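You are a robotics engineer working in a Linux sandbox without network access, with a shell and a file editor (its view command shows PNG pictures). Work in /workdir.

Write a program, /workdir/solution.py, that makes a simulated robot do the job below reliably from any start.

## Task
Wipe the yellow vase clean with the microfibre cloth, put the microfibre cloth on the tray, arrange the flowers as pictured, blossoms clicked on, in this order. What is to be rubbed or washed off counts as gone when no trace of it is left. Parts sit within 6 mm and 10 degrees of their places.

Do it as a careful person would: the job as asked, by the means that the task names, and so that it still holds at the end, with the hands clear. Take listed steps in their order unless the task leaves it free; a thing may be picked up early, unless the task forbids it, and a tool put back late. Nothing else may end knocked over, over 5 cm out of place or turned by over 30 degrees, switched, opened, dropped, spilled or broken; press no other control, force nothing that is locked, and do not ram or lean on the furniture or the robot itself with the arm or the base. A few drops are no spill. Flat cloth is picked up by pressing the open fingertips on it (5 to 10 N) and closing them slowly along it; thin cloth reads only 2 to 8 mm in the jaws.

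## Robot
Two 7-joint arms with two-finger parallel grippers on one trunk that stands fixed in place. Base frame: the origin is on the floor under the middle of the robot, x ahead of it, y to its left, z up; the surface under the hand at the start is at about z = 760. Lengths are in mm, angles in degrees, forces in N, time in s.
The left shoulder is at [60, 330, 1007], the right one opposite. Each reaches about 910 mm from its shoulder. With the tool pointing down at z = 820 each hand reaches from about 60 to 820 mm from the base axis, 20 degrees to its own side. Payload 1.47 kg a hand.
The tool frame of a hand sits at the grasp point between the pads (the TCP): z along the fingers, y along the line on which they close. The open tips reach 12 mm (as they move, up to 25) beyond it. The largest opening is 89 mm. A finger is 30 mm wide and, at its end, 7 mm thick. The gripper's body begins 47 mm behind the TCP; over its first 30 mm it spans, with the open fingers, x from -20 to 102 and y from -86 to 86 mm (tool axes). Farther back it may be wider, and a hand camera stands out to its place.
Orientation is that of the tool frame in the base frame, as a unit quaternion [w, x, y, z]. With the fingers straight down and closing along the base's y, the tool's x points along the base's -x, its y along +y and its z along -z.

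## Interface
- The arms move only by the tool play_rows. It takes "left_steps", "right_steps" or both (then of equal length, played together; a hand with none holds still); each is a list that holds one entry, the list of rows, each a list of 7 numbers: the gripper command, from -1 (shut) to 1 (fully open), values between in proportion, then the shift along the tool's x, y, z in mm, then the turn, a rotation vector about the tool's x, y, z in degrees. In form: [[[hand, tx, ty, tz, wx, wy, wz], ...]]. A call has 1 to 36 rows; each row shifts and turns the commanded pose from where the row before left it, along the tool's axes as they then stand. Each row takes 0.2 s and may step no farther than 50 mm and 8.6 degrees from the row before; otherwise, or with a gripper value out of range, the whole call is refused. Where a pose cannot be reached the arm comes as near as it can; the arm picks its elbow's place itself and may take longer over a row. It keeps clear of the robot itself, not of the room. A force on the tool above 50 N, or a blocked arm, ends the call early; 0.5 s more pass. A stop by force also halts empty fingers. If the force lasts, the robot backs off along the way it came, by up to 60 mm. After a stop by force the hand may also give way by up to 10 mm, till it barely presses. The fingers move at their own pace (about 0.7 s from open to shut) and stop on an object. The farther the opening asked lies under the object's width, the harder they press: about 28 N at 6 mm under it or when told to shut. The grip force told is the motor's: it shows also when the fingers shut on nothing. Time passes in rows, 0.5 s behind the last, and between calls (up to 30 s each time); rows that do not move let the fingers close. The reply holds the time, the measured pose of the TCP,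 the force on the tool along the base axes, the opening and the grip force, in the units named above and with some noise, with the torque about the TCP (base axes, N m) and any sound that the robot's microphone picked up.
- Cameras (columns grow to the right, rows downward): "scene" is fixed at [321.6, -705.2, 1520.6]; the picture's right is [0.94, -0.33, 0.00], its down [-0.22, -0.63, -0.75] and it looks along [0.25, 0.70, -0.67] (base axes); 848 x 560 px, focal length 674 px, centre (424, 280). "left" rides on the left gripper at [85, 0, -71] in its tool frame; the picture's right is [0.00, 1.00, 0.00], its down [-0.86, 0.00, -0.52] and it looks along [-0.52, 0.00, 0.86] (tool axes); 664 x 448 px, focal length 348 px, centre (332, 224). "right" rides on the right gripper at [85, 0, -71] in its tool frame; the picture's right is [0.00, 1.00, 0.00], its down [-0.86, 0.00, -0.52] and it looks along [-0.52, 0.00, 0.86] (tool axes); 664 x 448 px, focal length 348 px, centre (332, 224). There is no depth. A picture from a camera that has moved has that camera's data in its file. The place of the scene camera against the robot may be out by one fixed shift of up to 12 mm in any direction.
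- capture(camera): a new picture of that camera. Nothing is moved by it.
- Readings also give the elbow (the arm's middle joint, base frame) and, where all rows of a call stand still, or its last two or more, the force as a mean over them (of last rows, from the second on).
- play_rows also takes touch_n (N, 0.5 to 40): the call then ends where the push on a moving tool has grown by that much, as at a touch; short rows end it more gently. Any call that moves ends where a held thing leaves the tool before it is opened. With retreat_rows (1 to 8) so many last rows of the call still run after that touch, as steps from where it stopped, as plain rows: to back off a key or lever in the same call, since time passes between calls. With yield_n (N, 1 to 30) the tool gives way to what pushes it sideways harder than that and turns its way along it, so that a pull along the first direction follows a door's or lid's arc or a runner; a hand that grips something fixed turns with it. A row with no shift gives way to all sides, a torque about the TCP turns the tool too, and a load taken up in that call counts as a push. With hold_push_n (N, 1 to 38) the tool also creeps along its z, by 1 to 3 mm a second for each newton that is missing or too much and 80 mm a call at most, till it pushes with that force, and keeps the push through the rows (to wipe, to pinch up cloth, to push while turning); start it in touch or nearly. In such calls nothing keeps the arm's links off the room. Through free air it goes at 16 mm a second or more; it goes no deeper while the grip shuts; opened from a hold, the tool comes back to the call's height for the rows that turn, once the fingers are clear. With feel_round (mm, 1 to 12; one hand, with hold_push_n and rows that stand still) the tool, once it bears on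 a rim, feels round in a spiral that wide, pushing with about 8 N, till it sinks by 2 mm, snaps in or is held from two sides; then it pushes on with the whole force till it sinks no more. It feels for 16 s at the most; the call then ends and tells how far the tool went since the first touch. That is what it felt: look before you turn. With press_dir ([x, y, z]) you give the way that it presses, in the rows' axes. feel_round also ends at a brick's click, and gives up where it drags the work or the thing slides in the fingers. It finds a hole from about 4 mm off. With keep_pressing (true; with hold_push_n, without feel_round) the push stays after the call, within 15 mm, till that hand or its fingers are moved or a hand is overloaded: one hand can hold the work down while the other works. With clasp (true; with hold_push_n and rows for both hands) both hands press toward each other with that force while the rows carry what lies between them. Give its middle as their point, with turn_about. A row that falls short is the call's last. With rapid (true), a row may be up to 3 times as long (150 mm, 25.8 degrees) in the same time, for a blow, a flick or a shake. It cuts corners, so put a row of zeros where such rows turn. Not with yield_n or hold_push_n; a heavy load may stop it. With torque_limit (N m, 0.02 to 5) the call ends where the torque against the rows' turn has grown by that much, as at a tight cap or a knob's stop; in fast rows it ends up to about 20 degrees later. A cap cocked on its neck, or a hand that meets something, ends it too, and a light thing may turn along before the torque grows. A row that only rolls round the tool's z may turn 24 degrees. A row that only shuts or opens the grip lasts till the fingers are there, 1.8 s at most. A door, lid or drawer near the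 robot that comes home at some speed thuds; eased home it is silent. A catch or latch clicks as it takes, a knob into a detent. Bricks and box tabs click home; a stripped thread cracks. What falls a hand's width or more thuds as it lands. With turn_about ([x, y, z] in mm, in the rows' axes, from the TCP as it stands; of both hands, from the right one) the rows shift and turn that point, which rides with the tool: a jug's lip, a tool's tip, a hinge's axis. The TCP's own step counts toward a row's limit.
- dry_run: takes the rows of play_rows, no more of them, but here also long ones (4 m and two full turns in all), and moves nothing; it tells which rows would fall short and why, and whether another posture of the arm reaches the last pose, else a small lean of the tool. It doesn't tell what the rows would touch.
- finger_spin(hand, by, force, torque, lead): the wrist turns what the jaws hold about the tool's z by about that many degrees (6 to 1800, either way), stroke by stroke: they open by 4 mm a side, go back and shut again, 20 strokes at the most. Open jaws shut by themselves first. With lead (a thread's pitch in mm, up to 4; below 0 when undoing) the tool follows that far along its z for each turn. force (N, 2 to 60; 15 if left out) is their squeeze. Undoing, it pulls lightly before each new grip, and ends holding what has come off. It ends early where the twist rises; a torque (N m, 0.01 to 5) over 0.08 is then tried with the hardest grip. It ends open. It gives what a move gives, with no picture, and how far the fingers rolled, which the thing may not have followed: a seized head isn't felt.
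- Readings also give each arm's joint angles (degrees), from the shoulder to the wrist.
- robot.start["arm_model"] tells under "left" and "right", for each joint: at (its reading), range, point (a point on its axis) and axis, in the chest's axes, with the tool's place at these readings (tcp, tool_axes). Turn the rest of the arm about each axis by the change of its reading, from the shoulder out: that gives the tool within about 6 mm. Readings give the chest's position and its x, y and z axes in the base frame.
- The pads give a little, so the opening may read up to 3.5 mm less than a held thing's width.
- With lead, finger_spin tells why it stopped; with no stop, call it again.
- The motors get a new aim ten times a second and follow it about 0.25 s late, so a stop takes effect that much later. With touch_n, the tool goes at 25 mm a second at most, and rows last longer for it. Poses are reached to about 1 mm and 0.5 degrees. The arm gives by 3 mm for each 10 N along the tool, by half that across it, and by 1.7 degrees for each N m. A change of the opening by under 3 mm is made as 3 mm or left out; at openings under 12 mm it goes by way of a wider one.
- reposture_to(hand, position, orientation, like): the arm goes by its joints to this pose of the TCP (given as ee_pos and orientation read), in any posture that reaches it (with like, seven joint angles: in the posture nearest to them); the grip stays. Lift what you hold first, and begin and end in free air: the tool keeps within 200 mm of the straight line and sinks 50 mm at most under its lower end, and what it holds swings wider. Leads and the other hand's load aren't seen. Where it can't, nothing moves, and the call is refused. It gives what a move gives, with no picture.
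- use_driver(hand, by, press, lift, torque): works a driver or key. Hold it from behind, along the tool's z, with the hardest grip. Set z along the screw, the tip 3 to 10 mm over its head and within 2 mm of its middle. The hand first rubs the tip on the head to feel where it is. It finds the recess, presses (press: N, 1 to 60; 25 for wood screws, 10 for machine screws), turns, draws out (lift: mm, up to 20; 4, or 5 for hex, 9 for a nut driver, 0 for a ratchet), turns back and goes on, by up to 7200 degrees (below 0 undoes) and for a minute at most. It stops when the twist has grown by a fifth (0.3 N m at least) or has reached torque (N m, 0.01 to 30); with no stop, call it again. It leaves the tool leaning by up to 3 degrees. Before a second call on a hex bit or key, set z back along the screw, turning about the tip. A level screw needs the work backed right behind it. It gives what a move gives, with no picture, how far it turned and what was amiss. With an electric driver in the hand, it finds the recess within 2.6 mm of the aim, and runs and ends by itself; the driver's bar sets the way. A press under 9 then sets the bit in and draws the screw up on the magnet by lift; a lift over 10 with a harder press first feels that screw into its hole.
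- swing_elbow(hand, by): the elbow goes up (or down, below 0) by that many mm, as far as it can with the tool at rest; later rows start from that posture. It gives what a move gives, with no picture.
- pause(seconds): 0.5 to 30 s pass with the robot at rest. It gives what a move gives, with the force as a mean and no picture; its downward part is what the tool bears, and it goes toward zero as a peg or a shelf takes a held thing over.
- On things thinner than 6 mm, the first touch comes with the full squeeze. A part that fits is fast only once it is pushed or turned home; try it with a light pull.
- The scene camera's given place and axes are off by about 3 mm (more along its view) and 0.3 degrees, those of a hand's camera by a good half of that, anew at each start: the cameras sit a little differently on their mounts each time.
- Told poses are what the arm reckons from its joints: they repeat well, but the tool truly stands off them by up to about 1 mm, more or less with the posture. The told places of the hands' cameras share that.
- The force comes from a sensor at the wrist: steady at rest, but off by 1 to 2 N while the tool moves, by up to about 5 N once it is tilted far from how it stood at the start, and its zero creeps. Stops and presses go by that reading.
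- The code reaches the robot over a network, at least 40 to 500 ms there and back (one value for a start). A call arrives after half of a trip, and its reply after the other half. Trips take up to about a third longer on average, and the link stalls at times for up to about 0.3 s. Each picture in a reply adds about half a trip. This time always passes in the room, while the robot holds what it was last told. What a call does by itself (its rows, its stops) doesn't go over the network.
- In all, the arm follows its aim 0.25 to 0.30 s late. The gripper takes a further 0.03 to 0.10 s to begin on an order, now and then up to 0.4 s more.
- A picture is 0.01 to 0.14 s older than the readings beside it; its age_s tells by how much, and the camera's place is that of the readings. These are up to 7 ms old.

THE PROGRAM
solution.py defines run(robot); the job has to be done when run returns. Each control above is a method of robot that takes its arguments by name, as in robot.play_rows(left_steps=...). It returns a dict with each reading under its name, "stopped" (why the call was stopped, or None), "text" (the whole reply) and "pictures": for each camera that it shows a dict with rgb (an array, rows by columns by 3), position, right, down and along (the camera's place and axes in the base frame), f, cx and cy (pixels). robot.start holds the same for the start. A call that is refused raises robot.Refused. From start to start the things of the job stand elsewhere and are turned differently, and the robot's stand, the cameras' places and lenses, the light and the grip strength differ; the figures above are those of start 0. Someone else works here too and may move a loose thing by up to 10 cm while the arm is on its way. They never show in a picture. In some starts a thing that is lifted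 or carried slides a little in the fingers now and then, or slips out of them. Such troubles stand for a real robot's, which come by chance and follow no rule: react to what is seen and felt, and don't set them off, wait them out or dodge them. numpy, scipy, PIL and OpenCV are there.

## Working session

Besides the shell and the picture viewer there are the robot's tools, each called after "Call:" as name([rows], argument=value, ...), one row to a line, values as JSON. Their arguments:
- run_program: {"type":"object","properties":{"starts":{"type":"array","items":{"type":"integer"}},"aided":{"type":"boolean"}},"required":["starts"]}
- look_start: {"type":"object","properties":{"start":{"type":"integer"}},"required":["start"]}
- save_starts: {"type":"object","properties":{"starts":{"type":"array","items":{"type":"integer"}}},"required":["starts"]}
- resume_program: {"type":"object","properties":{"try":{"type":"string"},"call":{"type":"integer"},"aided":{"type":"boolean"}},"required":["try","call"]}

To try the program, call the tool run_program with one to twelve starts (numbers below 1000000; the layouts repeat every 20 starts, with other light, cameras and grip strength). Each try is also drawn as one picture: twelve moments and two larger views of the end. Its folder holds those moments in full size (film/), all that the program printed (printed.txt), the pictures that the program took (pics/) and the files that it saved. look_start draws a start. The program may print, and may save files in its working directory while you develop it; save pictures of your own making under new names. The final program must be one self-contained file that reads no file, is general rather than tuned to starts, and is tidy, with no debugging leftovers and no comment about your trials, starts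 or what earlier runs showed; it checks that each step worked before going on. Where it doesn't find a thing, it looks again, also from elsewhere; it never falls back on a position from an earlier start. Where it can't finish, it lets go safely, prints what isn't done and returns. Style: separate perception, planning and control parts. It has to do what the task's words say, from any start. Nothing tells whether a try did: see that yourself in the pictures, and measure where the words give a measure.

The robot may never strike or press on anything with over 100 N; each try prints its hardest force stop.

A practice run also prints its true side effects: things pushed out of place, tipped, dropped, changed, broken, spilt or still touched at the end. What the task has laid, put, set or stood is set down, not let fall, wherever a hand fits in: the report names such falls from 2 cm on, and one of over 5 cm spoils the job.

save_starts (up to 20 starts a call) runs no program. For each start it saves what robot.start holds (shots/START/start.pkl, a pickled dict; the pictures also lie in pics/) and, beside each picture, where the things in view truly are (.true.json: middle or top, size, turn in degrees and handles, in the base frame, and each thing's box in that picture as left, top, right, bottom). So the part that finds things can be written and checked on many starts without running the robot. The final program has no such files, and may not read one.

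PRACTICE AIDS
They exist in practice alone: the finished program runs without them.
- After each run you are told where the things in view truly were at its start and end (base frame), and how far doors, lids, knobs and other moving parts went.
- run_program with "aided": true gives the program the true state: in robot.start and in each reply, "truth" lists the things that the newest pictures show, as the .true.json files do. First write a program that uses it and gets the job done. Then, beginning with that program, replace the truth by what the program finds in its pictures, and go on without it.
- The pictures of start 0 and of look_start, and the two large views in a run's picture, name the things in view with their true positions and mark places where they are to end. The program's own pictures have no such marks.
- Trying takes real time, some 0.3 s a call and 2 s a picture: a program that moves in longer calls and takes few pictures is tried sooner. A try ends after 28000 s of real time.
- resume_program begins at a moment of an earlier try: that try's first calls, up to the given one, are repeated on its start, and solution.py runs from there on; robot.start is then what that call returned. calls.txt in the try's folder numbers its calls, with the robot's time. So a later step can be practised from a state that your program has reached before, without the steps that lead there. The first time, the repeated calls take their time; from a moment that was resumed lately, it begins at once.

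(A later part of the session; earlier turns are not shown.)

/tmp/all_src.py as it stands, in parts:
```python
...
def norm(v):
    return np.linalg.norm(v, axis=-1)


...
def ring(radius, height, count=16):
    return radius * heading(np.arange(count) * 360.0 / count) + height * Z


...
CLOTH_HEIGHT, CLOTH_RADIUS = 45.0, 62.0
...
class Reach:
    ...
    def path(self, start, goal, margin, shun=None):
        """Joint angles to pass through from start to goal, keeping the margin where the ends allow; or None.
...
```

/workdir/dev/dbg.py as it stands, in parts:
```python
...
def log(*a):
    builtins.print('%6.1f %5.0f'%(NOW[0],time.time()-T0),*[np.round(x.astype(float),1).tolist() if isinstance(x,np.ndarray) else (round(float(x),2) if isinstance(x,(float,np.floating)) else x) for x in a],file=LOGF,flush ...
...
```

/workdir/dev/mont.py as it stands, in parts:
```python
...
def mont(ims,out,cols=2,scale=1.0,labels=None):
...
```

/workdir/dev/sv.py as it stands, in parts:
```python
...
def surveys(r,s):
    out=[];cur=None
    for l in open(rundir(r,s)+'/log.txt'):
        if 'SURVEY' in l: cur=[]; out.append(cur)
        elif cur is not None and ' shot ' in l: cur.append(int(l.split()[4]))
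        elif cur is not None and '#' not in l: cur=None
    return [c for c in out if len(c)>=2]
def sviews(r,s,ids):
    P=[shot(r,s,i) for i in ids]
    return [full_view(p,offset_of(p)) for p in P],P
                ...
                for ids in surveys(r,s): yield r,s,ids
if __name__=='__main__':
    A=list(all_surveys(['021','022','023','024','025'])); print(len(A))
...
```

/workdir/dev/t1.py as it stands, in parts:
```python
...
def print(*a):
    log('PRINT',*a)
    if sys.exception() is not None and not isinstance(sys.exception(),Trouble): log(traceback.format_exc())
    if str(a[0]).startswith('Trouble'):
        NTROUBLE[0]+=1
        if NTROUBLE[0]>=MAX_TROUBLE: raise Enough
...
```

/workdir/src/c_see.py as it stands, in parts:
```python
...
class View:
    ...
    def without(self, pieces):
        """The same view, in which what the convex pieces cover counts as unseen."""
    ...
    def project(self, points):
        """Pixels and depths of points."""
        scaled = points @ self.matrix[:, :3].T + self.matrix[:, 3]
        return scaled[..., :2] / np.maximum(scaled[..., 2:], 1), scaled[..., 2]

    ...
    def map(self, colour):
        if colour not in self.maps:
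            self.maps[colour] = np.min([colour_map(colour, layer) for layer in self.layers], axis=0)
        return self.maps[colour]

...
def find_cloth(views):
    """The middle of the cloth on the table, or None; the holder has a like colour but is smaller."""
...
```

View /workdir/v/m.png

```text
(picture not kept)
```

```bash
cd /workdir; sed -n 1,135p src/e_scene.py
```

```text
# =============================================================================
# Planning: the scene
# =============================================================================
def box(place, centre, half):
    return place @ pose(centre), np.array(half, float)


def ground_obstacles(ground):
    """The stand, the tray with the bottle, the unseen corner behind it, the leaflet and the cabinet at the left."""
    rods = [(carry(ground.stand, top * (1, 1, 0)), carry(ground.stand, top - drop * Z), radius)
            for tops, drop, radius in ((STAND_SOCKETS, 7, 11.0), (STAND_PEGS, 2, 4.0)) for top in tops]
    foot = origin(ground.bottle)
    rods += [(foot + 30 * Z, foot + 120 * Z, BOTTLE_RADIUS + 4),
             (foot + 160 * Z, foot + (BOTTLE_HEIGHT - 40) * Z, 55.0)]
    length, width, _ = TRAY_SIZE / 2
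    slope = LEAFLET_FACE[2] - LEAFLET_FACE[1]
    face = ground.leaflet @ frame(LEAFLET_FACE.mean(0), slope, X)
    boxes = [box(ground.stand, (0, 0, 0), STAND_SIZE * (0.5, 0.5, 1) + (2, 2, 0)),
             box(ground.tray, (0, 0, 0), (length, width, TRAY_SIZE[2])),
             box(ground.tray, (2 - length, 0, 0), (5, width + 2, TRAY_RIM)),
             box(ground.tray, (0, width - 2, 0), (length, 5, TRAY_RIM)),
             box(ground.tray, (length + 200, 0, 0), (205, 700, 450)),
             box(ground.tray, (length, width + 210, 0), (length - 20, 200, 450)),
             box(face, (5, 0, 0), (12, LEAFLET_FACE[1, 1] + 6, norm(slope) / 2 + 4)),
             box(ground.leaflet, (68, 0, 0), (32, LEAFLET_FACE[1, 1] + 6, LEAFLET_FACE[2, 2] + 4)),
             box(ground.table, (560, TABLE_WIDTH + 400, 0), (400, 400, 1500))]
    return Obstacles(rods, boxes)


def vase_obstacles(vase):
    foot = origin(vase)
    rim = foot + ring(31, VASE_HEIGHTS[-1] - 6, 8)
    return Obstacles([(foot + 40 * Z, foot + 52 * Z, 53.0), (foot + 60 * Z, foot + 105 * Z, 38.0)]
                     + [(a, b, 7.0) for a, b in zip(rim, np.roll(rim, 1, 0))])


def part_obstacles(parts, shrink=0.0):
    return Obstacles([(a, b, radius - shrink) for part in parts for a, b, radius in part.rods()], floor=0.0)


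# Till the table is seen, the arms keep high over it and away from its left end.
UNSEEN_TABLE = Obstacles(boxes=[box(pose(), (700, 0, TABLE_Z), (480, 900, 270)),
                                box(pose(), (730, 1000, TABLE_Z), (400, 400, 1500))])


@dataclass
class Scene:
    """Where things are, as far as is known."""
    ground: Ground
    vase: np.ndarray
    cloth: np.ndarray = None
    loose: list = field(default_factory=list)
    holder: np.ndarray = None                     # its pose, once it sits in the vase
    sprigs: dict = field(default_factory=dict)    # tube -> pose in the holder's frame, turned as its blossom is
    blossoms: set = field(default_factory=set)    # the tubes whose sprigs bear one
    misses: list = field(default_factory=list)    # tool poses of grasps that failed

    def put_holder(self, place):
        """Note that the holder sits in the vase at that place."""
        self.holder = frame(origin(place), Z, axis_of(place, 0))
        self.vase = pose(origin(place) * (1, 1, 0) + TABLE_Z * Z)

    def sprig(self, tube):
        return Part("sprig", self.holder @ self.sprigs[tube])

    def blossom(self, tube):
        return Part(blossom_colour(tube), self.sprig(tube).place @ pose(BUD_TOP * Z))

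    def flowers(self):
        return [self.sprig(tube) for tube in self.sprigs] + [self.blossom(tube) for tube in self.blossoms]

    def mounted(self):
        return [] if self.holder is None else [Part("holder", self.holder), *self.flowers()]

    def steps_left(self):
        """Kinds and tubes of the parts still to be mounted, in the leaflet's order; the far left first."""
        tubes = list(range(len(HOLDER_MOUTHS)))
        if self.holder is not None:
            tubes[1:] = sorted(tubes[1:], key=lambda tube: -axis_of(self.holder @ HOLDER_MOUTHS[tube]) @ (1, 2, 0))
        return ([("holder", None)] * (self.holder is None)
                + [("sprig", tube) for tube in tubes if tube not in self.sprigs]
                + [(blossom_colour(tube), tube) for tube in tubes if tube not in self.blossoms])

    def seats(self, kind, tube):
        """The poses in which a part is mounted, one for each way that it may be turned."""
        if kind == "holder":
            return pose(origin(self.vase) + HOLDER_SEAT * Z) @ turn(Z, HOLDER_YAW + np.arange(4) * 90.0)
        rolls = turn(Z, np.arange(0, 360, 15))
        if kind == "sprig":
            return self.holder @ HOLDER_MOUTHS[tube] @ pose(-SPRIG_SINKS * Z) @ rolls
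        return self.sprig(tube).place @ pose(BUD_TOP * Z) @ rolls

    def fixed(self):
        """All obstacles but the loose parts and the cloth."""
        return ground_obstacles(self.ground) + vase_obstacles(self.vase) + part_obstacles(self.mounted())

    def soft(self):
        """The loose parts and the cloth as obstacles."""
        half = (CLOTH_RADIUS, CLOTH_RADIUS, CLOTH_HEIGHT)
        cloth = [] if self.cloth is None else [box(pose(), self.cloth, half)]
        return part_obstacles(self.loose) + Obstacles(boxes=cloth, floor=0.0)

    def obstacles(self):
        return self.fixed() + self.soft()

    def spots_for(self, kind, step, around=None, radius=150.0):
        """Points on the surfaces where a loose part of that kind may be."""
        if kind == "sprig":  # its leaves may stand out over an edge or a socket
            return self.ground.open_spots(step, around, radius, -25.0)
        points = self.ground.open_spots(step, around, radius, 8.0)
        return points[self.fixed().distance(points + 14 * Z) > 1]

    def covers(self, kind):
        """Convex pieces over what might be mistaken for a loose part of that kind."""
        pieces = [carry(self.ground.leaflet, LEAFLET_FACE), *part_pieces(self.mounted())]
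        pieces += [carry(self.vase, piece) for piece in VASE_LOOK.pieces]
        if self.cloth is not None and kind not in BLOSSOM_LOOKS:
            heap = np.vstack([ring(1.8 * CLOTH_RADIUS, 10), ring(1.3 * CLOTH_RADIUS, CLOTH_HEIGHT)])
            pieces.append(self.cloth + heap)
        return pieces


def blossom_colour(tube):
    return "pink" if tube else "white"


# =============================================================================
# Planning: grasps
# =============================================================================
@dataclass(frozen=True)
class Grip:
    """A way to hold a thing."""
    name: str
    use: str         # what the hand can do with the thing then: "mount", "pass", "rest" or only "shove" it
    opening: float   # with which the fingers come and go
```

```bash
cd /workdir; sed -n '/^def side_grasps/,$p' src/e_scene.py | sed -n '22,290p'
```

```text
def parked(kinematics, side):
    """Joint angles at which the arm is out of the way."""
    return kinematics.solve(frame(PARKS[side], -Z, np.subtract(PARKS[side], kinematics.points[0]))[None])[0][0]


def opposite(side):
    return SIDES[1 - SIDES.index(side)]


class Planner:
    """Chooses hands, grasps and postures in the scene; joints holds each arm's present angles."""

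    def __init__(self, scene, kinematics, joints):
        self.scene, self.kinematics, self.joints = scene, kinematics, joints
        self.parks = {side: arm.obstacles(parked(arm, side), hand_balls(FULL_OPENING), 15)
                      for side, arm in kinematics.items()}

    def rate(self, side, hand, obstacles, stages, least_gap, costs):
        """Joint angles at the first stage and full costs of the candidates that pass through the stages."""
        joints, full = np.zeros((len(costs), 7)), np.full(len(costs), np.inf)
        worth = np.flatnonzero(np.isfinite(costs))
        reach = Reach(self.kinematics[side], hand, obstacles)
        joints[worth], strain = reach.rate([stage[worth] for stage in stages], least_gap)
        worth, strain = worth[np.isfinite(strain)], strain[np.isfinite(strain)]
        if len(worth):
            room = replace(reach, obstacles=obstacles + self.parks[opposite(side)]).gap(joints[worth])
            full[worth] = (costs[worth] + strain + norm(joints[worth] - self.joints[side]) / 400
                           + np.where(room < least_gap, np.inf, np.clip(1 - room / 20, 0, 1) ** 2))
        return joints, full

    def choose(self, side, hand, obstacles, stages, least_gap, costs):
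        """The plan for the cheapest candidate's last stage, or None."""
        joints, costs = self.rate(side, hand, obstacles, stages, least_gap, costs)
        if not np.isfinite(costs).any():
            return None
        best = costs.argmin()
        return Plan(side, stages[-1][best], joints[best], costs[best])

    @staticmethod
    def tightness(hand, obstacles, tools, wanted=10.0):
        """A cost for coming near the rods among the obstacles."""
        gaps = Obstacles(obstacles.rods, floor=0.0).clearance(carry(tools, hand[:, :3]), hand[:, 3])
        return 1.5 * np.clip(1 - gaps / wanted, 0, None) ** 2

    def put(self, side, held, tube):
        """How the hand mounts what it holds."""
        kind, place = held.part.kind, held.part.place
        seats = self.scene.seats(kind, tube)
        tools, way = seats @ inverse(place), axis_of(seats[0]) * RISES[kind]
        hand, obstacles = hand_balls(held.grip.opening), self.scene.obstacles()
        joint = carry(seats[0], SPRIG_SINKS * Z * (kind == "sprig"))
        sight = np.linspace(joint, carry(shifted(tools, way / 2), origin(CAMERA_IN_TOOL)), 12)[2:]
        others = [part for part in self.scene.flowers() if norm(carry(part.place, BUD_TOP * Z) - joint) > 10]
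        costs = np.clip(1 - part_obstacles(others).distance(sight).min(0) / 8, 0, 2) / 2
        costs += self.tightness(hand, part_obstacles(self.scene.flowers()), tools)
        stages = [shifted(tools, way), backed(tools, 40), shifted(tools, way / 2), tools]
        return self.choose(side, hand, obstacles, stages, 2.0, costs)

    def lean_costs(self, side, kind, tube):
        """For each lean of a grasp from the top, what it costs to mount the part with that hand."""
        grip, costs = GRIPS[kind][0], {}
        for lean in LEAN_COSTS[grip.name]:
            plan = self.put(side, Held(Part(kind, inverse(grip.holds(45.0, lean))), grip), tube)
            costs[lean] = plan.cost if plan else np.inf
        return costs

    def fetch(self, parts, tube):
        """How to take one of the parts for the tube; or to push one into the open; or to feel the way to one."""
        plain = [part for part in parts if part.score > CLEAR]
        return (self.pick(parts, tube) or cheapest(plan for part in plain for plan in self._shoves(part, tube))
                or self.pick(parts, tube, 2.5))

    def pick(self, parts, tube, brush=0.0):
        """Which of the parts to take for the tube, with which hand and how; it may brush things by so much."""
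        kind, best = parts[0].kind, None
        sequels = {side: self.lean_costs(side, kind, tube) for side in SIDES}
        for grip in GRIPS[kind]:
            if best is None or best.cost > grip.cost + 1:
                best = cheapest([best, *(plan for part in parts for plan in self._picks(part, grip, sequels, brush))])
        return best

    def _picks(self, part, grip, sequels, brush):
        others, fixed = [other for other in self.scene.loose if other is not part], self.scene.fixed()
        obstacles = fixed + part_obstacles([part]) + part_obstacles(others, shrink=3.0)
        hand, shut = (hand_balls(opening) - (0, 0, 0, brush) for opening in (grip.opening, np.mean(grip.widths)))

        def risk(tools):
            """What it costs that the fingers come near things there, or have missed there before."""
            hard = fixed.near(part.middle(), 160)
            clear = ((fingers_gap(obstacles.near(part.middle(), 160), hand, tools) > 1.2)
                     & (fingers_gap(hard, shut, tools) > 0.2))
            posts = fingers_gap(Obstacles(hard.rods, floor=0.0), hand, tools)
            costs = np.where(clear, np.clip(1.5 - posts / 4, 0, None), np.inf)
            for miss in self.scene.misses:
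                alike = (axis_of(tools) @ axis_of(miss) > 0.94) & (np.abs(axis_of(tools, 1) @ axis_of(miss, 1)) > 0.9)
                costs += alike * np.clip(3 - norm(origin(tools) - origin(miss)) / 8, 0, None)
            return costs

        if grip.name in LEAN_COSTS:
            tools, leans, costs = axial_grasps(part, grip)
            costs += risk(tools)
        else:
            tools, costs = side_grasps(part, grip, risk)
        if grip.use == "mount":
            onward = {side: np.array([sequels[side][lean] for lean in leans]) for side in SIDES}
        else:
            onward = {side: min(sequels[opposite(side)].values()) if grip.use == "pass" else 1.0 for side in SIDES}
        balls = part.balls()
        buried = part_obstacles(others).clearance(balls[:, :3] + along(12, 24)[:, None], balls[:, 3]).min() < -4
        missed = sum(norm(origin(miss) - part.middle()) < 70 for miss in self.scene.misses)
        costs = (costs + grip.cost + 1.5 * buried + missed + 4 * max(SURE - part.score, 0)
                 + self.tightness(hand, fixed + part_obstacles(others), tools))
        stages = [backed(tools, HOVER), shifted(tools, lift_of(part)), backed(tools, 20), tools]
        for side in SIDES:
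            extra = np.minimum(onward[side], np.inf if grip is BY_BUD else DETOUR_COST)
            plan = self.choose(side, hand, obstacles, stages, 1.2, costs + extra)
            yield plan and replace(plan, grip=grip, part=part)

    def _shoves(self, part, tube):
        scene, hand, balls = self.scene, hand_balls(0), part.balls()
        others = [other for other in scene.loose if other is not part]
        obstacles, thickest = scene.fixed() + part_obstacles(others), balls[balls[:, 3] > 5]
        spot = thickest[thickest[:, 3] > thickest[0, 3] - 1, :3].mean(0) * (1, 1, 0)
        azimuths, leans, spins, heights = grid(np.arange(0, 360, 30), (0, 25, 45, 65), (0, 90, 180, 270), (5, 10, 15))
        for way in SHOVE * heading(np.arange(0, 360, 30)):
            path = balls[:, :3] + np.multiply.outer((0.1, 0.4, 0.7, 1), way)[:, None] + 3 * Z
            if obstacles.clearance(path, balls[:, 3]).min() < -2 or scene.ground.inside(path).min() < 60:
                continue
            behind = (dot(spot - thickest[:, :3], unit(way)) + thickest[:, 3]).max()
            tips = spot - (behind + 12) * unit(way) + np.outer(scene.ground.height(spot) + heights, Z)
            tools = backed(frame(tips, -heading(azimuths, 90 - leans), way) @ turn(Z, spins), finger_reach(0))
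            free = np.min([fingers_gap(part_obstacles([part]), hand, backed(tools, back)) for back in (0, 20)], 0) > 1
            costs = np.where(free, leans / 60 + heights / 15 + np.abs(axis_of(tools, 0) @ unit(way)), np.inf)
            costs += sum(2 * (norm(origin(tools) - origin(miss)) < 12) for miss in scene.misses)
            stages = [backed(tools, HOVER), tools, shifted(tools, way), backed(shifted(tools, way), HOVER), tools]
            plan = cheapest(self.choose(side, hand, obstacles, stages, 1.5, costs) for side in SIDES)
            if plan:
                moved = Part(part.kind, shifted(part.place, way))
                then = Planner(replace(scene, loose=[*others, moved]), self.kinematics, self.joints)
                after = then.pick([moved], tube)
                cost = after.cost if after else 20 - min(norm((spot + way - origin(scene.vase))[:2]), 150) / 15
                yield replace(plan, cost=plan.cost + cost, grip=BY_TIPS, part=part, way=way)

    def rest(self, side, held):
        """Where to set down what the hand holds, so that either hand can take it from there."""
        obstacles, ground = self.scene.obstacles(), self.scene.ground
        points = ground.open_spots(40, None, 0.0, 65.0)
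        points = points[(points[:, 2] == TABLE_Z) & (ground.height(points, 40) == TABLE_Z)]
        room = Obstacles(obstacles.rods, obstacles.boxes, 0.0).distance(points + 15 * Z)
        costs = np.clip(1 - room / 75, 0, None) * 4 + np.where(room < 28, np.inf, 0)
        for kinematics in self.kinematics.values():
            tools = frame(points + 40 * Z, -Z, points - kinematics.points[0])
            joints, reached = kinematics.solve(tools)
            costs += np.where(reached, kinematics.strain(joints), 3)
        order = np.argsort(costs)[:min(96, np.isfinite(costs).sum())]
        plans = (self._rest_at(side, held, points[order[i:i + 16]], costs[order[i:i + 16]])
                 for i in range(0, len(order), 16))
        return next(filter(None, plans), None)

    def _rest_at(self, side, held, points, costs):
        obstacles, balls = self.scene.obstacles(), Part(held.part.kind, pose()).balls()
        ways, extra = self._rests(held, points)
        places = turned(points, ways)
        tools, centres = places @ inverse(held.part.place), carry(places, balls[:, :3])
        room = np.minimum(Obstacles(obstacles.rods, obstacles.boxes, 0.0).clearance(centres, balls[:, 3]),
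                          self.scene.ground.inside(centres).min(1) - 35)
        hand = hand_balls(held.grip.opening)
        lifts = np.clip(1.5 - Obstacles().clearance(carry(tools, hand[:, :3]), hand[:, 3]), 0, 12)  # off the table
        tools = shifted(tools, np.outer(lifts, Z))
        costs = (costs[:, None] + extra).ravel() + np.where(room < 8, np.inf, lifts / 2)
        return self.choose(side, hand, obstacles, [shifted(tools, HOVER * Z), backed(tools, 40), tools], 1.0, costs)

    def _rests(self, held, points):
        """The ways in which the held part can be set on the table, and what each of them costs at the points."""
        if held.part.kind == "sprig":
            azimuths, elevations = grid(np.arange(0, 360, 30), (10, 22, 36))
            ways = frame(3 * Z - 55 * heading(azimuths), heading(azimuths, elevations), Z)
            return ways @ held.hand_up(), elevations / 12
        upright = turn(Z, np.arange(0, 360, 20))
        if held.grip.use == "mount":
            return upright, np.zeros(len(upright))
        # A blossom that cannot be stood up is laid so that a hand can come at it from the side of its petals.
        azimuths, elevations, rolls = grid(np.arange(0, 360, 30), (LYING, 5, -10), np.arange(-40, 41, 20))
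        tools = shifted(turned(points, tipped(azimuths)) @ BY_SIDES.holds(180, LYING - 70), 8 * Z)
        onward = np.min([self.rate(side, hand_balls(BY_SIDES.opening), self.scene.obstacles(),
                                   [backed(tools, HOVER), tools], 1.0, np.zeros(len(tools)))[1] for side in SIDES], 0)
        costs = 4 + np.abs(rolls) / 40 + (LYING - elevations) / 20 + np.minimum(onward, 5).reshape(len(points), -1)
        lying = pose(3 * Z) @ tipped(azimuths, elevations) @ turn(Z, rolls) @ held.hand_up()
        return np.vstack([upright, lying]), np.pad(costs, ((0, 0), (len(upright), 0)))

    def show(self, side, held, tube):
        """How the hand shows the sprig to the other one, which is to take its bud and plant it; or None."""
        other, obstacles = opposite(side), self.scene.obstacles()
        lean_costs = self.lean_costs(other, "sprig", tube)
        if np.isinf(min(lean_costs.values())):
            return None
        toward = np.sign(self.kinematics[other].points[0, 1])
        x, y, z, azimuths, elevations = grid(np.arange(280, 600, 70), np.arange(-280, 281, 80), (860, 930, 1010),
                                             toward * np.array([60, 90, 120]), (30, 55))
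        places = (frame(np.stack([x, y, z], 1), heading(azimuths, elevations), Z)
                  @ held.hand_up() @ pose(-PART_MIDDLES["sprig"] * Z))
        peril = self.scene.ground.peril(carry(places, along(0, SPRIG_LENGTH))).max(1)
        tools = places @ inverse(held.part.place)
        joints, costs = self.rate(side, held.hand(), obstacles, [tools, backed(tools, HOVER)], 25,
                                  np.where(peril < 1.5, 2 * peril + (z - 860) / 200, np.inf))
        found = []
        for i in np.argsort(costs)[:min(40, np.isfinite(costs).sum())]:
            taking = self.take(other, places[i], self.kinematics[side].obstacles(joints[i], held.leaving()), lean_costs)
            if taking:
                found.append(Plan(side, tools[i], joints[i], costs[i] + taking.cost))
            if len(found) == 8:
                break
        return cheapest(found)

    def take(self, side, sprig, giver, lean_costs):
        """How the hand takes the bud of a sprig that is shown to it, beside the giver's arm."""
        azimuths, leans = grid(np.arange(0, 360, 30), list(lean_costs))
        hand, obstacles = hand_balls(BY_BUD.opening), self.scene.obstacles()
        tools = sprig @ BY_BUD.holds(azimuths, leans)
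        stages = [backed(tools, HOVER), backed(tools, 30), tools]
        room = Reach(self.kinematics[side], hand, obstacles).hand_gap(stages[0])
        costs = (np.array([lean_costs[lean] + LEAN_COSTS["bud"][lean] for lean in leans])
                 + np.clip(3 - room / 15, 0, 3) + self.tightness(hand, obstacles, tools, 50))
        return self.choose(side, hand, obstacles + giver, stages, 12, costs)

    def nudge(self, side, tube):
        """How the shut fingertips press on a mounted blossom."""
        top, hand = self.scene.blossom(tube).place @ pose(PETAL_TOP * Z), hand_balls(0)
        tools = backed(top @ turn(Z, np.arange(0, 360, 15)) @ turn(X, 180), finger_reach(0))
        return self.choose(side, hand, self.scene.obstacles(), [backed(tools, 40), backed(tools, 6)], 2.0,
                           np.zeros(len(tools)))

    def view(self, side, hand, target, azimuth, elevation, distance):
        """How the hand's camera gets to see the target from about that direction and distance."""
        turns, tilts, steps, rolls = grid((0, -15, 15, -35, 35), (0, 15), (0, 60), np.arange(0, 360, 30))
        out = heading(azimuth + turns, np.minimum(elevation + tilts, 90))
        cameras = frame(target + (distance + steps)[:, None] * out, -out, heading(azimuth + 90)) @ turn(Z, rolls)
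        tools = cameras @ inverse(CAMERA_IN_TOOL)
        costs = (np.abs(turns) + tilts) / 30 + steps / 100 + angle_between(axis_of(tools), -Z) / 60
        return self.choose(side, hand, self.scene.obstacles(), [tools], 25, costs)

    def flank(self, side, hand, sprig, elevations, others, tried):
        """How the hand's camera gets to see the top of a sprig past the fingers, and not from a pose that was tried."""
        around = np.arange(0, 360, 30)
        azimuths, elevations, distances, rolls = grid(around, elevations, (185, 235), around)
        target, out = carry(sprig, BUD_TOP * Z), heading(azimuths, elevations) @ sprig[:3, :3].T
        tools = frame(target + distances[:, None] * out, -out) @ turn(Z, rolls) @ turn(X, -10) @ inverse(CAMERA_IN_TOOL)
        obstacles = self.scene.obstacles() + others
        before = obstacles.distance(target + np.multiply.outer(np.arange(35, 180, 12), out)).min(0)
        greens, depths = self.scene.soft() + part_obstacles(self.scene.mounted()), np.arange(35, 700, 14)
        behind = (greens.distance(target - np.multiply.outer(depths, out)) / (15 + depths[:, None] / 5)).min(0)
        costs = (4 * np.clip(1 - before / 20, 0, 2) + 1.5 * np.clip(1 - behind, 0, 2) + elevations / 60
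                 + distances / 150 + angle_between(axis_of(tools), -Z) / 90)
        for tool in tried:
            costs += 10 * (angle_between(out, carry(tool, origin(CAMERA_IN_TOOL)) - target) < 35)
        return self.choose(side, hand, obstacles, [tools], 30, costs)

    def cloth(self, side, points):
        """How to pinch the cloth at, or lay it on, the first of the points that is in reach."""
        azimuths, leans, order = grid(np.arange(0, 360, 15), (0, -8, 8, -16, 16), range(len(points)))
        tips = points[order.astype(int)] + 14 * Z
        tools = backed(pose(tips) @ turn(Z, azimuths) @ turn(Y, leans) @ turn(X, 180), finger_reach(BY_FOLD.opening))
        hand, obstacles = hand_balls(BY_FOLD.opening), self.scene.fixed() + part_obstacles(self.scene.loose)
        costs = np.abs(leans) / 10 + order / 2 + self.tightness(hand, obstacles, tools, 35)
        return self.choose(side, hand, obstacles, [shifted(tools, height * Z) for height in (130, 60, 0)], 4, costs)

    def rim(self, side, turning=0.0, others=Obstacles()):
        """How the hand takes the vase by its rim, to hold it or to turn it by so much."""
        azimuths, leans = grid(np.arange(0, 360, 15), (0, -12, 12, -24, 24))
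```

```bash
cd /workdir/dev; cat sv.py; cat > cm.py <<'EOF'
from fv import *
from sv import *
import random
def cloth_mask(v,cloth,thr=0.25,k=5):
    heap=np.vstack([ring(1.8*CLOTH_RADIUS,10),ring(1.3*CLOTH_RADIUS,CLOTH_HEIGHT)])+cloth
    w=copy.copy(v); w.hidden=np.zeros_like(v.hidden); m=w.without([heap]).hidden
    return m&cv2.dilate((v.map('cloth')>thr).astype(np.uint8),np.ones((k,k),np.uint8)),m
if __name__=='__main__':
    tiles=[]
    for d in sorted(glob.glob('/workdir/runs/02[67]_start*')):
        r,s=os.path.basename(d).split('_start')
        S=surveys(r,s); V=sviews(r,s,S[-1]); c=find_cloth(V)
        if c is None: print(s,'no cloth'); continue
        v=min(V,key=lambda v:norm(v.project(c)[0]-(332,200)))
        m,heap=cloth_mask(v,c); left=(v.map('green')>0.5)&(heap>0)&(m==0)
        im=v.rgb.copy(); im[m>0]=im[m>0]//2+np.uint8((0,0,90)); im[left]=(255,0,0)
        p=v.project(c)[0].round().astype(int); h=110; im=cv2.copyMakeBorder(im,400,400,400,400,0)[p[1]+400-h:p[1]+400+h,p[0]+400-h:p[0]+400+h]
        im=cv2.resize(im,(300,300)); cv2.putText(im,s,(40,20),0,0.6,(255,255,0),1); tiles.append(im)
    mont(tiles,'/workdir/v/m.png',5,1.0)
EOF
python cm.py
```

```text
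from x31 import *
import re,os
def surveys(r,s):
    out=[];cur=None
    for l in open(rundir(r,s)+'/log.txt'):
        if 'SURVEY' in l: cur=[]; out.append(cur)
        elif cur is not None and ' shot ' in l: cur.append(int(l.split()[4]))
        elif cur is not None and '#' not in l: cur=None
    return [c for c in out if len(c)>=2]
def sviews(r,s,ids):
    P=[shot(r,s,i) for i in ids]
    return [full_view(p,offset_of(p)) for p in P],P
def all_surveys(runs):
    for r in runs:
        for d in sorted(glob.glob(f'/workdir/runs/{r}_start*')):
            s=d.split('start')[-1]
            if os.path.exists(d+'/log.txt'):
                for ids in surveys(r,s): yield r,s,ids
if __name__=='__main__':
    A=list(all_surveys(['021','022','023','024','025'])); print(len(A))
    for ids in surveys('025','1012'):
        V,P=sviews('025','1012',ids); print(ids)
        for n,f in (('stand',find_stand),('tray',find_tray),('leaflet',find_leaflet),('bottle',find_bottle)):
            p,sc=f(V); print('  ',n,origin(p),round(yaw(p)),round(sc,2))
        look,cor=TRAY_LOOK,top_corners(TRAY_SIZE); cue = Cue(look.colour, *border(cor, 18))
        for st in search(V, [cue], turned(spots(22), turn(Z, np.arange(0,180,10))), 8, 60, look.reach, points=cor)[:4]:
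            p,sc=fit(V,look,st,(14, 14, 0, 0, 0, 6), widths=(12, 10, 8, 6, 5, 4, 3, 2, 2, 1.5),stiffness=0.002); print('      ',origin(p),round(yaw(p)),round(sc,2))
    for n in range(20):
        f=f'/workdir/v/scene{n}.pkl'
        if os.path.exists(f):
            g=pickle.load(open(f,'rb'))['ground']; T=inverse(g['table'])
            print(n,origin(g['table'])[:2],round(yaw(g['table'])),*[(k,origin(T@g[k])[:2].round().tolist(),round(yaw(T@g[k]))) for k in('stand','tray','leaflet','bottle')])Traceback (most recent call last):
  File "/workdir/dev/cm.py", line 12, in <module>
    S=surveys(r,s); V=sviews(r,s,S[-1]); c=find_cloth(V)
                                           ~~~~~~~~~~^^^
  File "<string>", line 668, in find_cloth
  File "<string>", line 445, in agreement
AttributeError: 'list' object has no attribute 'frames'
```

View /workdir/v/m.png

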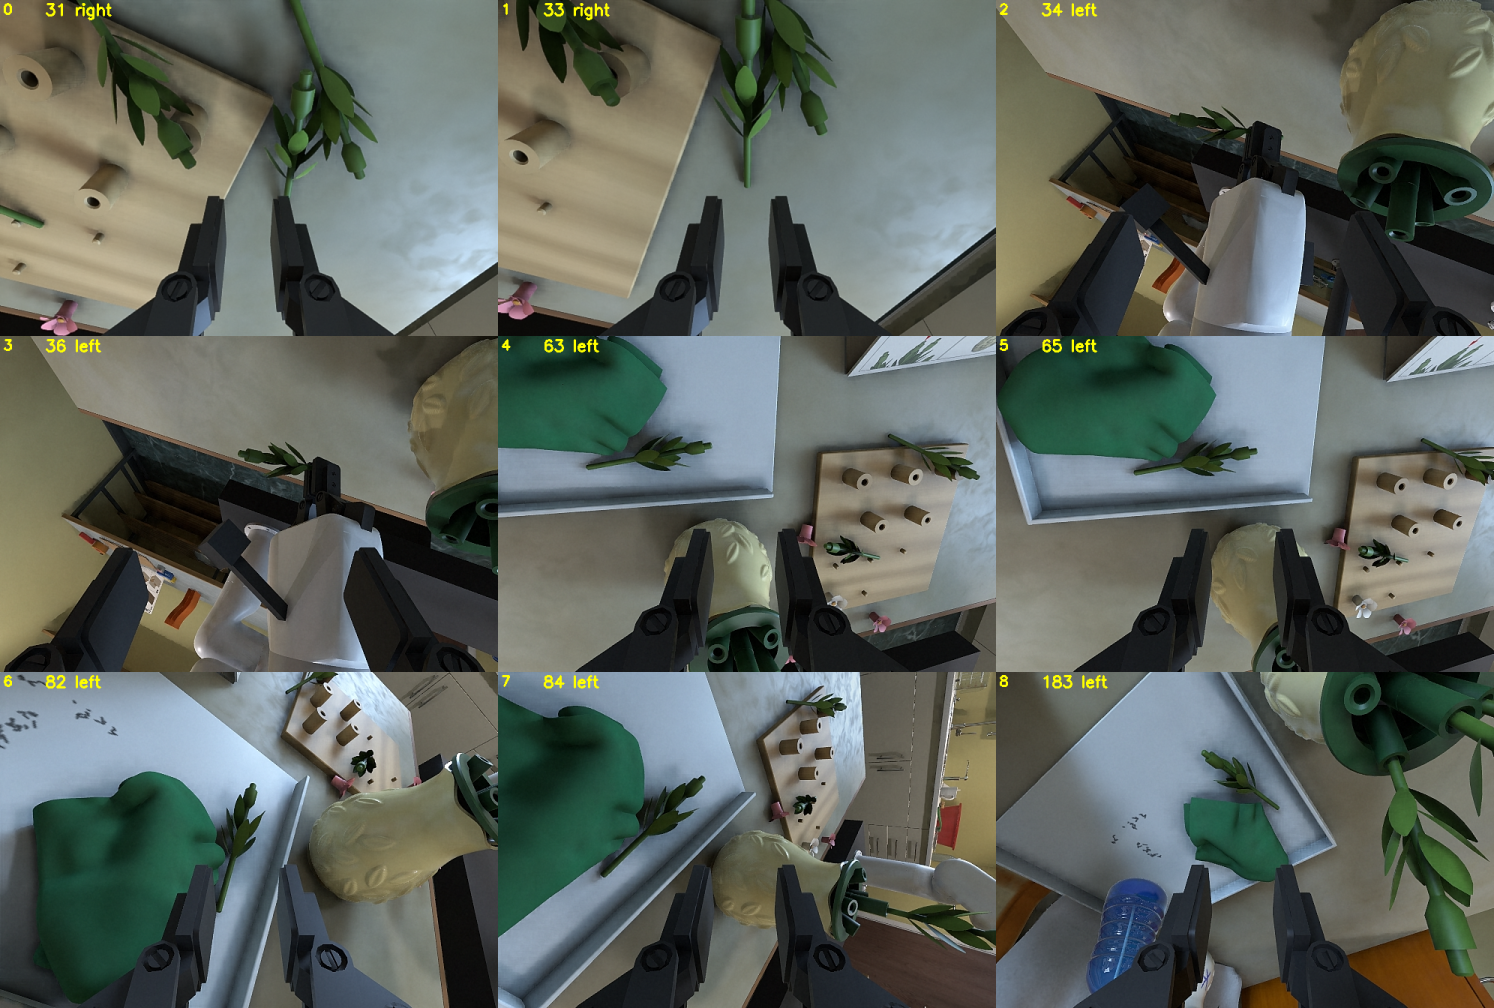

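```bash
cd /workdir/dev; sed -i 's/V=sviews(r,s,S\[-1\]); c=find_cloth(V)/V,P=sviews(r,s,S[-1]); c=find_cloth(V)\n        for v,p in zip(V,P): v.rgb=p["rgb"]/' cm.py; python cm.py && echo ok
```

```text
ok
```

View /workdir/v/m.png

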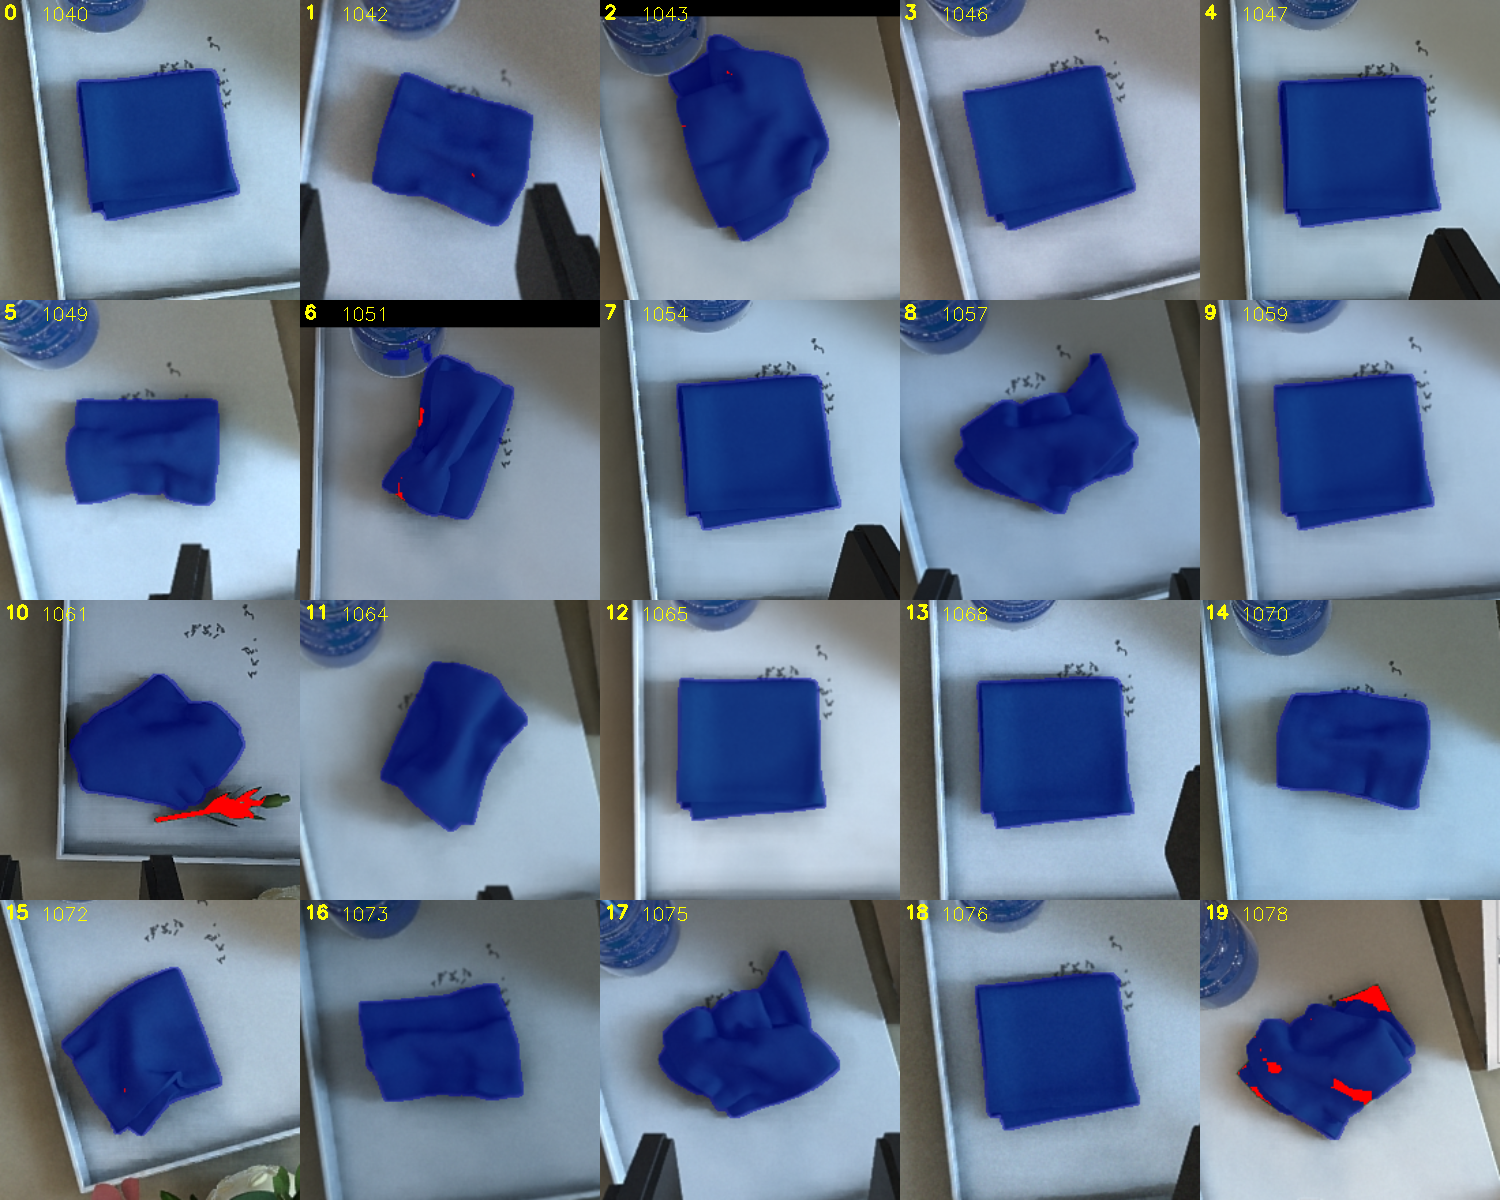

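```bash
cd /workdir/dev; cat > cm2.py <<'EOF'
from fv import *
from sv import *
rows=[]
for d in sorted(glob.glob('/workdir/runs/02[1-7]_start*')):
    r,s=os.path.basename(d).split('_start')
    if not os.path.exists(d+'/log.txt') or not surveys(r,s): continue
    S=surveys(r,s); V,P=sviews(r,s,S[0]); T=[t for p in P for t in p['truth'] or []]
    cl=[t for t in T if 'cloth' in t['name']]
    if not cl: continue
    c=np.array(cl[0]['centre'],float); W=[];Rr=[];SW=[];SR=[]
    for v in V:
        L=v.layers[0]; red,blue=L[...,0]-L[...,1],L[...,2]-L[...,1]; warm=.5*red-.85*blue; g=(v.map('green')>0.8)&(v.hidden==0)
        w=copy.copy(v); w.hidden=np.zeros_like(v.hidden)
        m=(w.without([c+ring(70,0)]).hidden>0)&g; W+=list(warm[m]); Rr+=list(red[m])
        sp=[np.array(t['centre'])+np.vstack([ring(12,-8),ring(12,8)]) for t in T if t['name']=='sprig']
        m=(w.without(sp).hidden>0)&g; SW+=list(warm[m]); SR+=list(red[m])
    if len(W)>100 and len(SW)>50: rows.append((s,np.percentile(W,(50,98)),np.percentile(Rr,(50,98)),np.percentile(SW,(10,50)),np.percentile(SR,(10,50))))
rows.sort(key=lambda x:x[1][0])
np.set_printoptions(precision=2,suppress=True)
print(len(rows))
for x in rows[:5]+rows[-8:]: print(x[0],'cloth warm',x[1],'red',x[2],'sprig warm',x[3],'red',x[4])
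EOF
python cm2.py
```

```text
62
1009 cloth warm [-0.33 -0.15] red [-1.05 -0.82] sprig warm [0.1  0.35] red [-0.44 -0.32]
1057 cloth warm [-0.3  -0.18] red [-1.03 -0.84] sprig warm [0.1  0.26] red [-0.51 -0.38]
1070 cloth warm [-0.28 -0.14] red [-1.04 -0.86] sprig warm [0.09 0.31] red [-0.48 -0.38]
1035 cloth warm [-0.28 -0.15] red [-1.03 -0.78] sprig warm [0.19 0.38] red [-0.44 -0.33]
1016 cloth warm [-0.27 -0.18] red [-1.   -0.81] sprig warm [0.14 0.31] red [-0.48 -0.35]
517 cloth warm [-0.21 -0.06] red [-0.96 -0.78] sprig warm [0.16 0.31] red [-0.47 -0.36]
505 cloth warm [-0.21 -0.12] red [-0.96 -0.76] sprig warm [0.23 0.36] red [-0.45 -0.34]
1046 cloth warm [-0.21 -0.11] red [-0.93 -0.75] sprig warm [0.24 0.41] red [-0.45 -0.3 ]
110 cloth warm [-0.2  -0.11] red [-0.94 -0.76] sprig warm [0.2  0.33] red [-0.41 -0.31]
1065 cloth warm [-0.19 -0.1 ] red [-0.94 -0.74] sprig warm [0.25 0.37] red [-0.43 -0.33]
1005 cloth warm [-0.19 -0.08] red [-0.95 -0.76] sprig warm [0.22 0.35] red [-0.43 -0.33]
1043 cloth warm [-0.19 -0.05] red [-0.94 -0.76] sprig warm [0.21 0.39] red [-0.46 -0.34]
1078 cloth warm [-0.16 -0.03] red [-0.92 -0.75] sprig warm [0.24 0.42] red [-0.46 -0.29]
```

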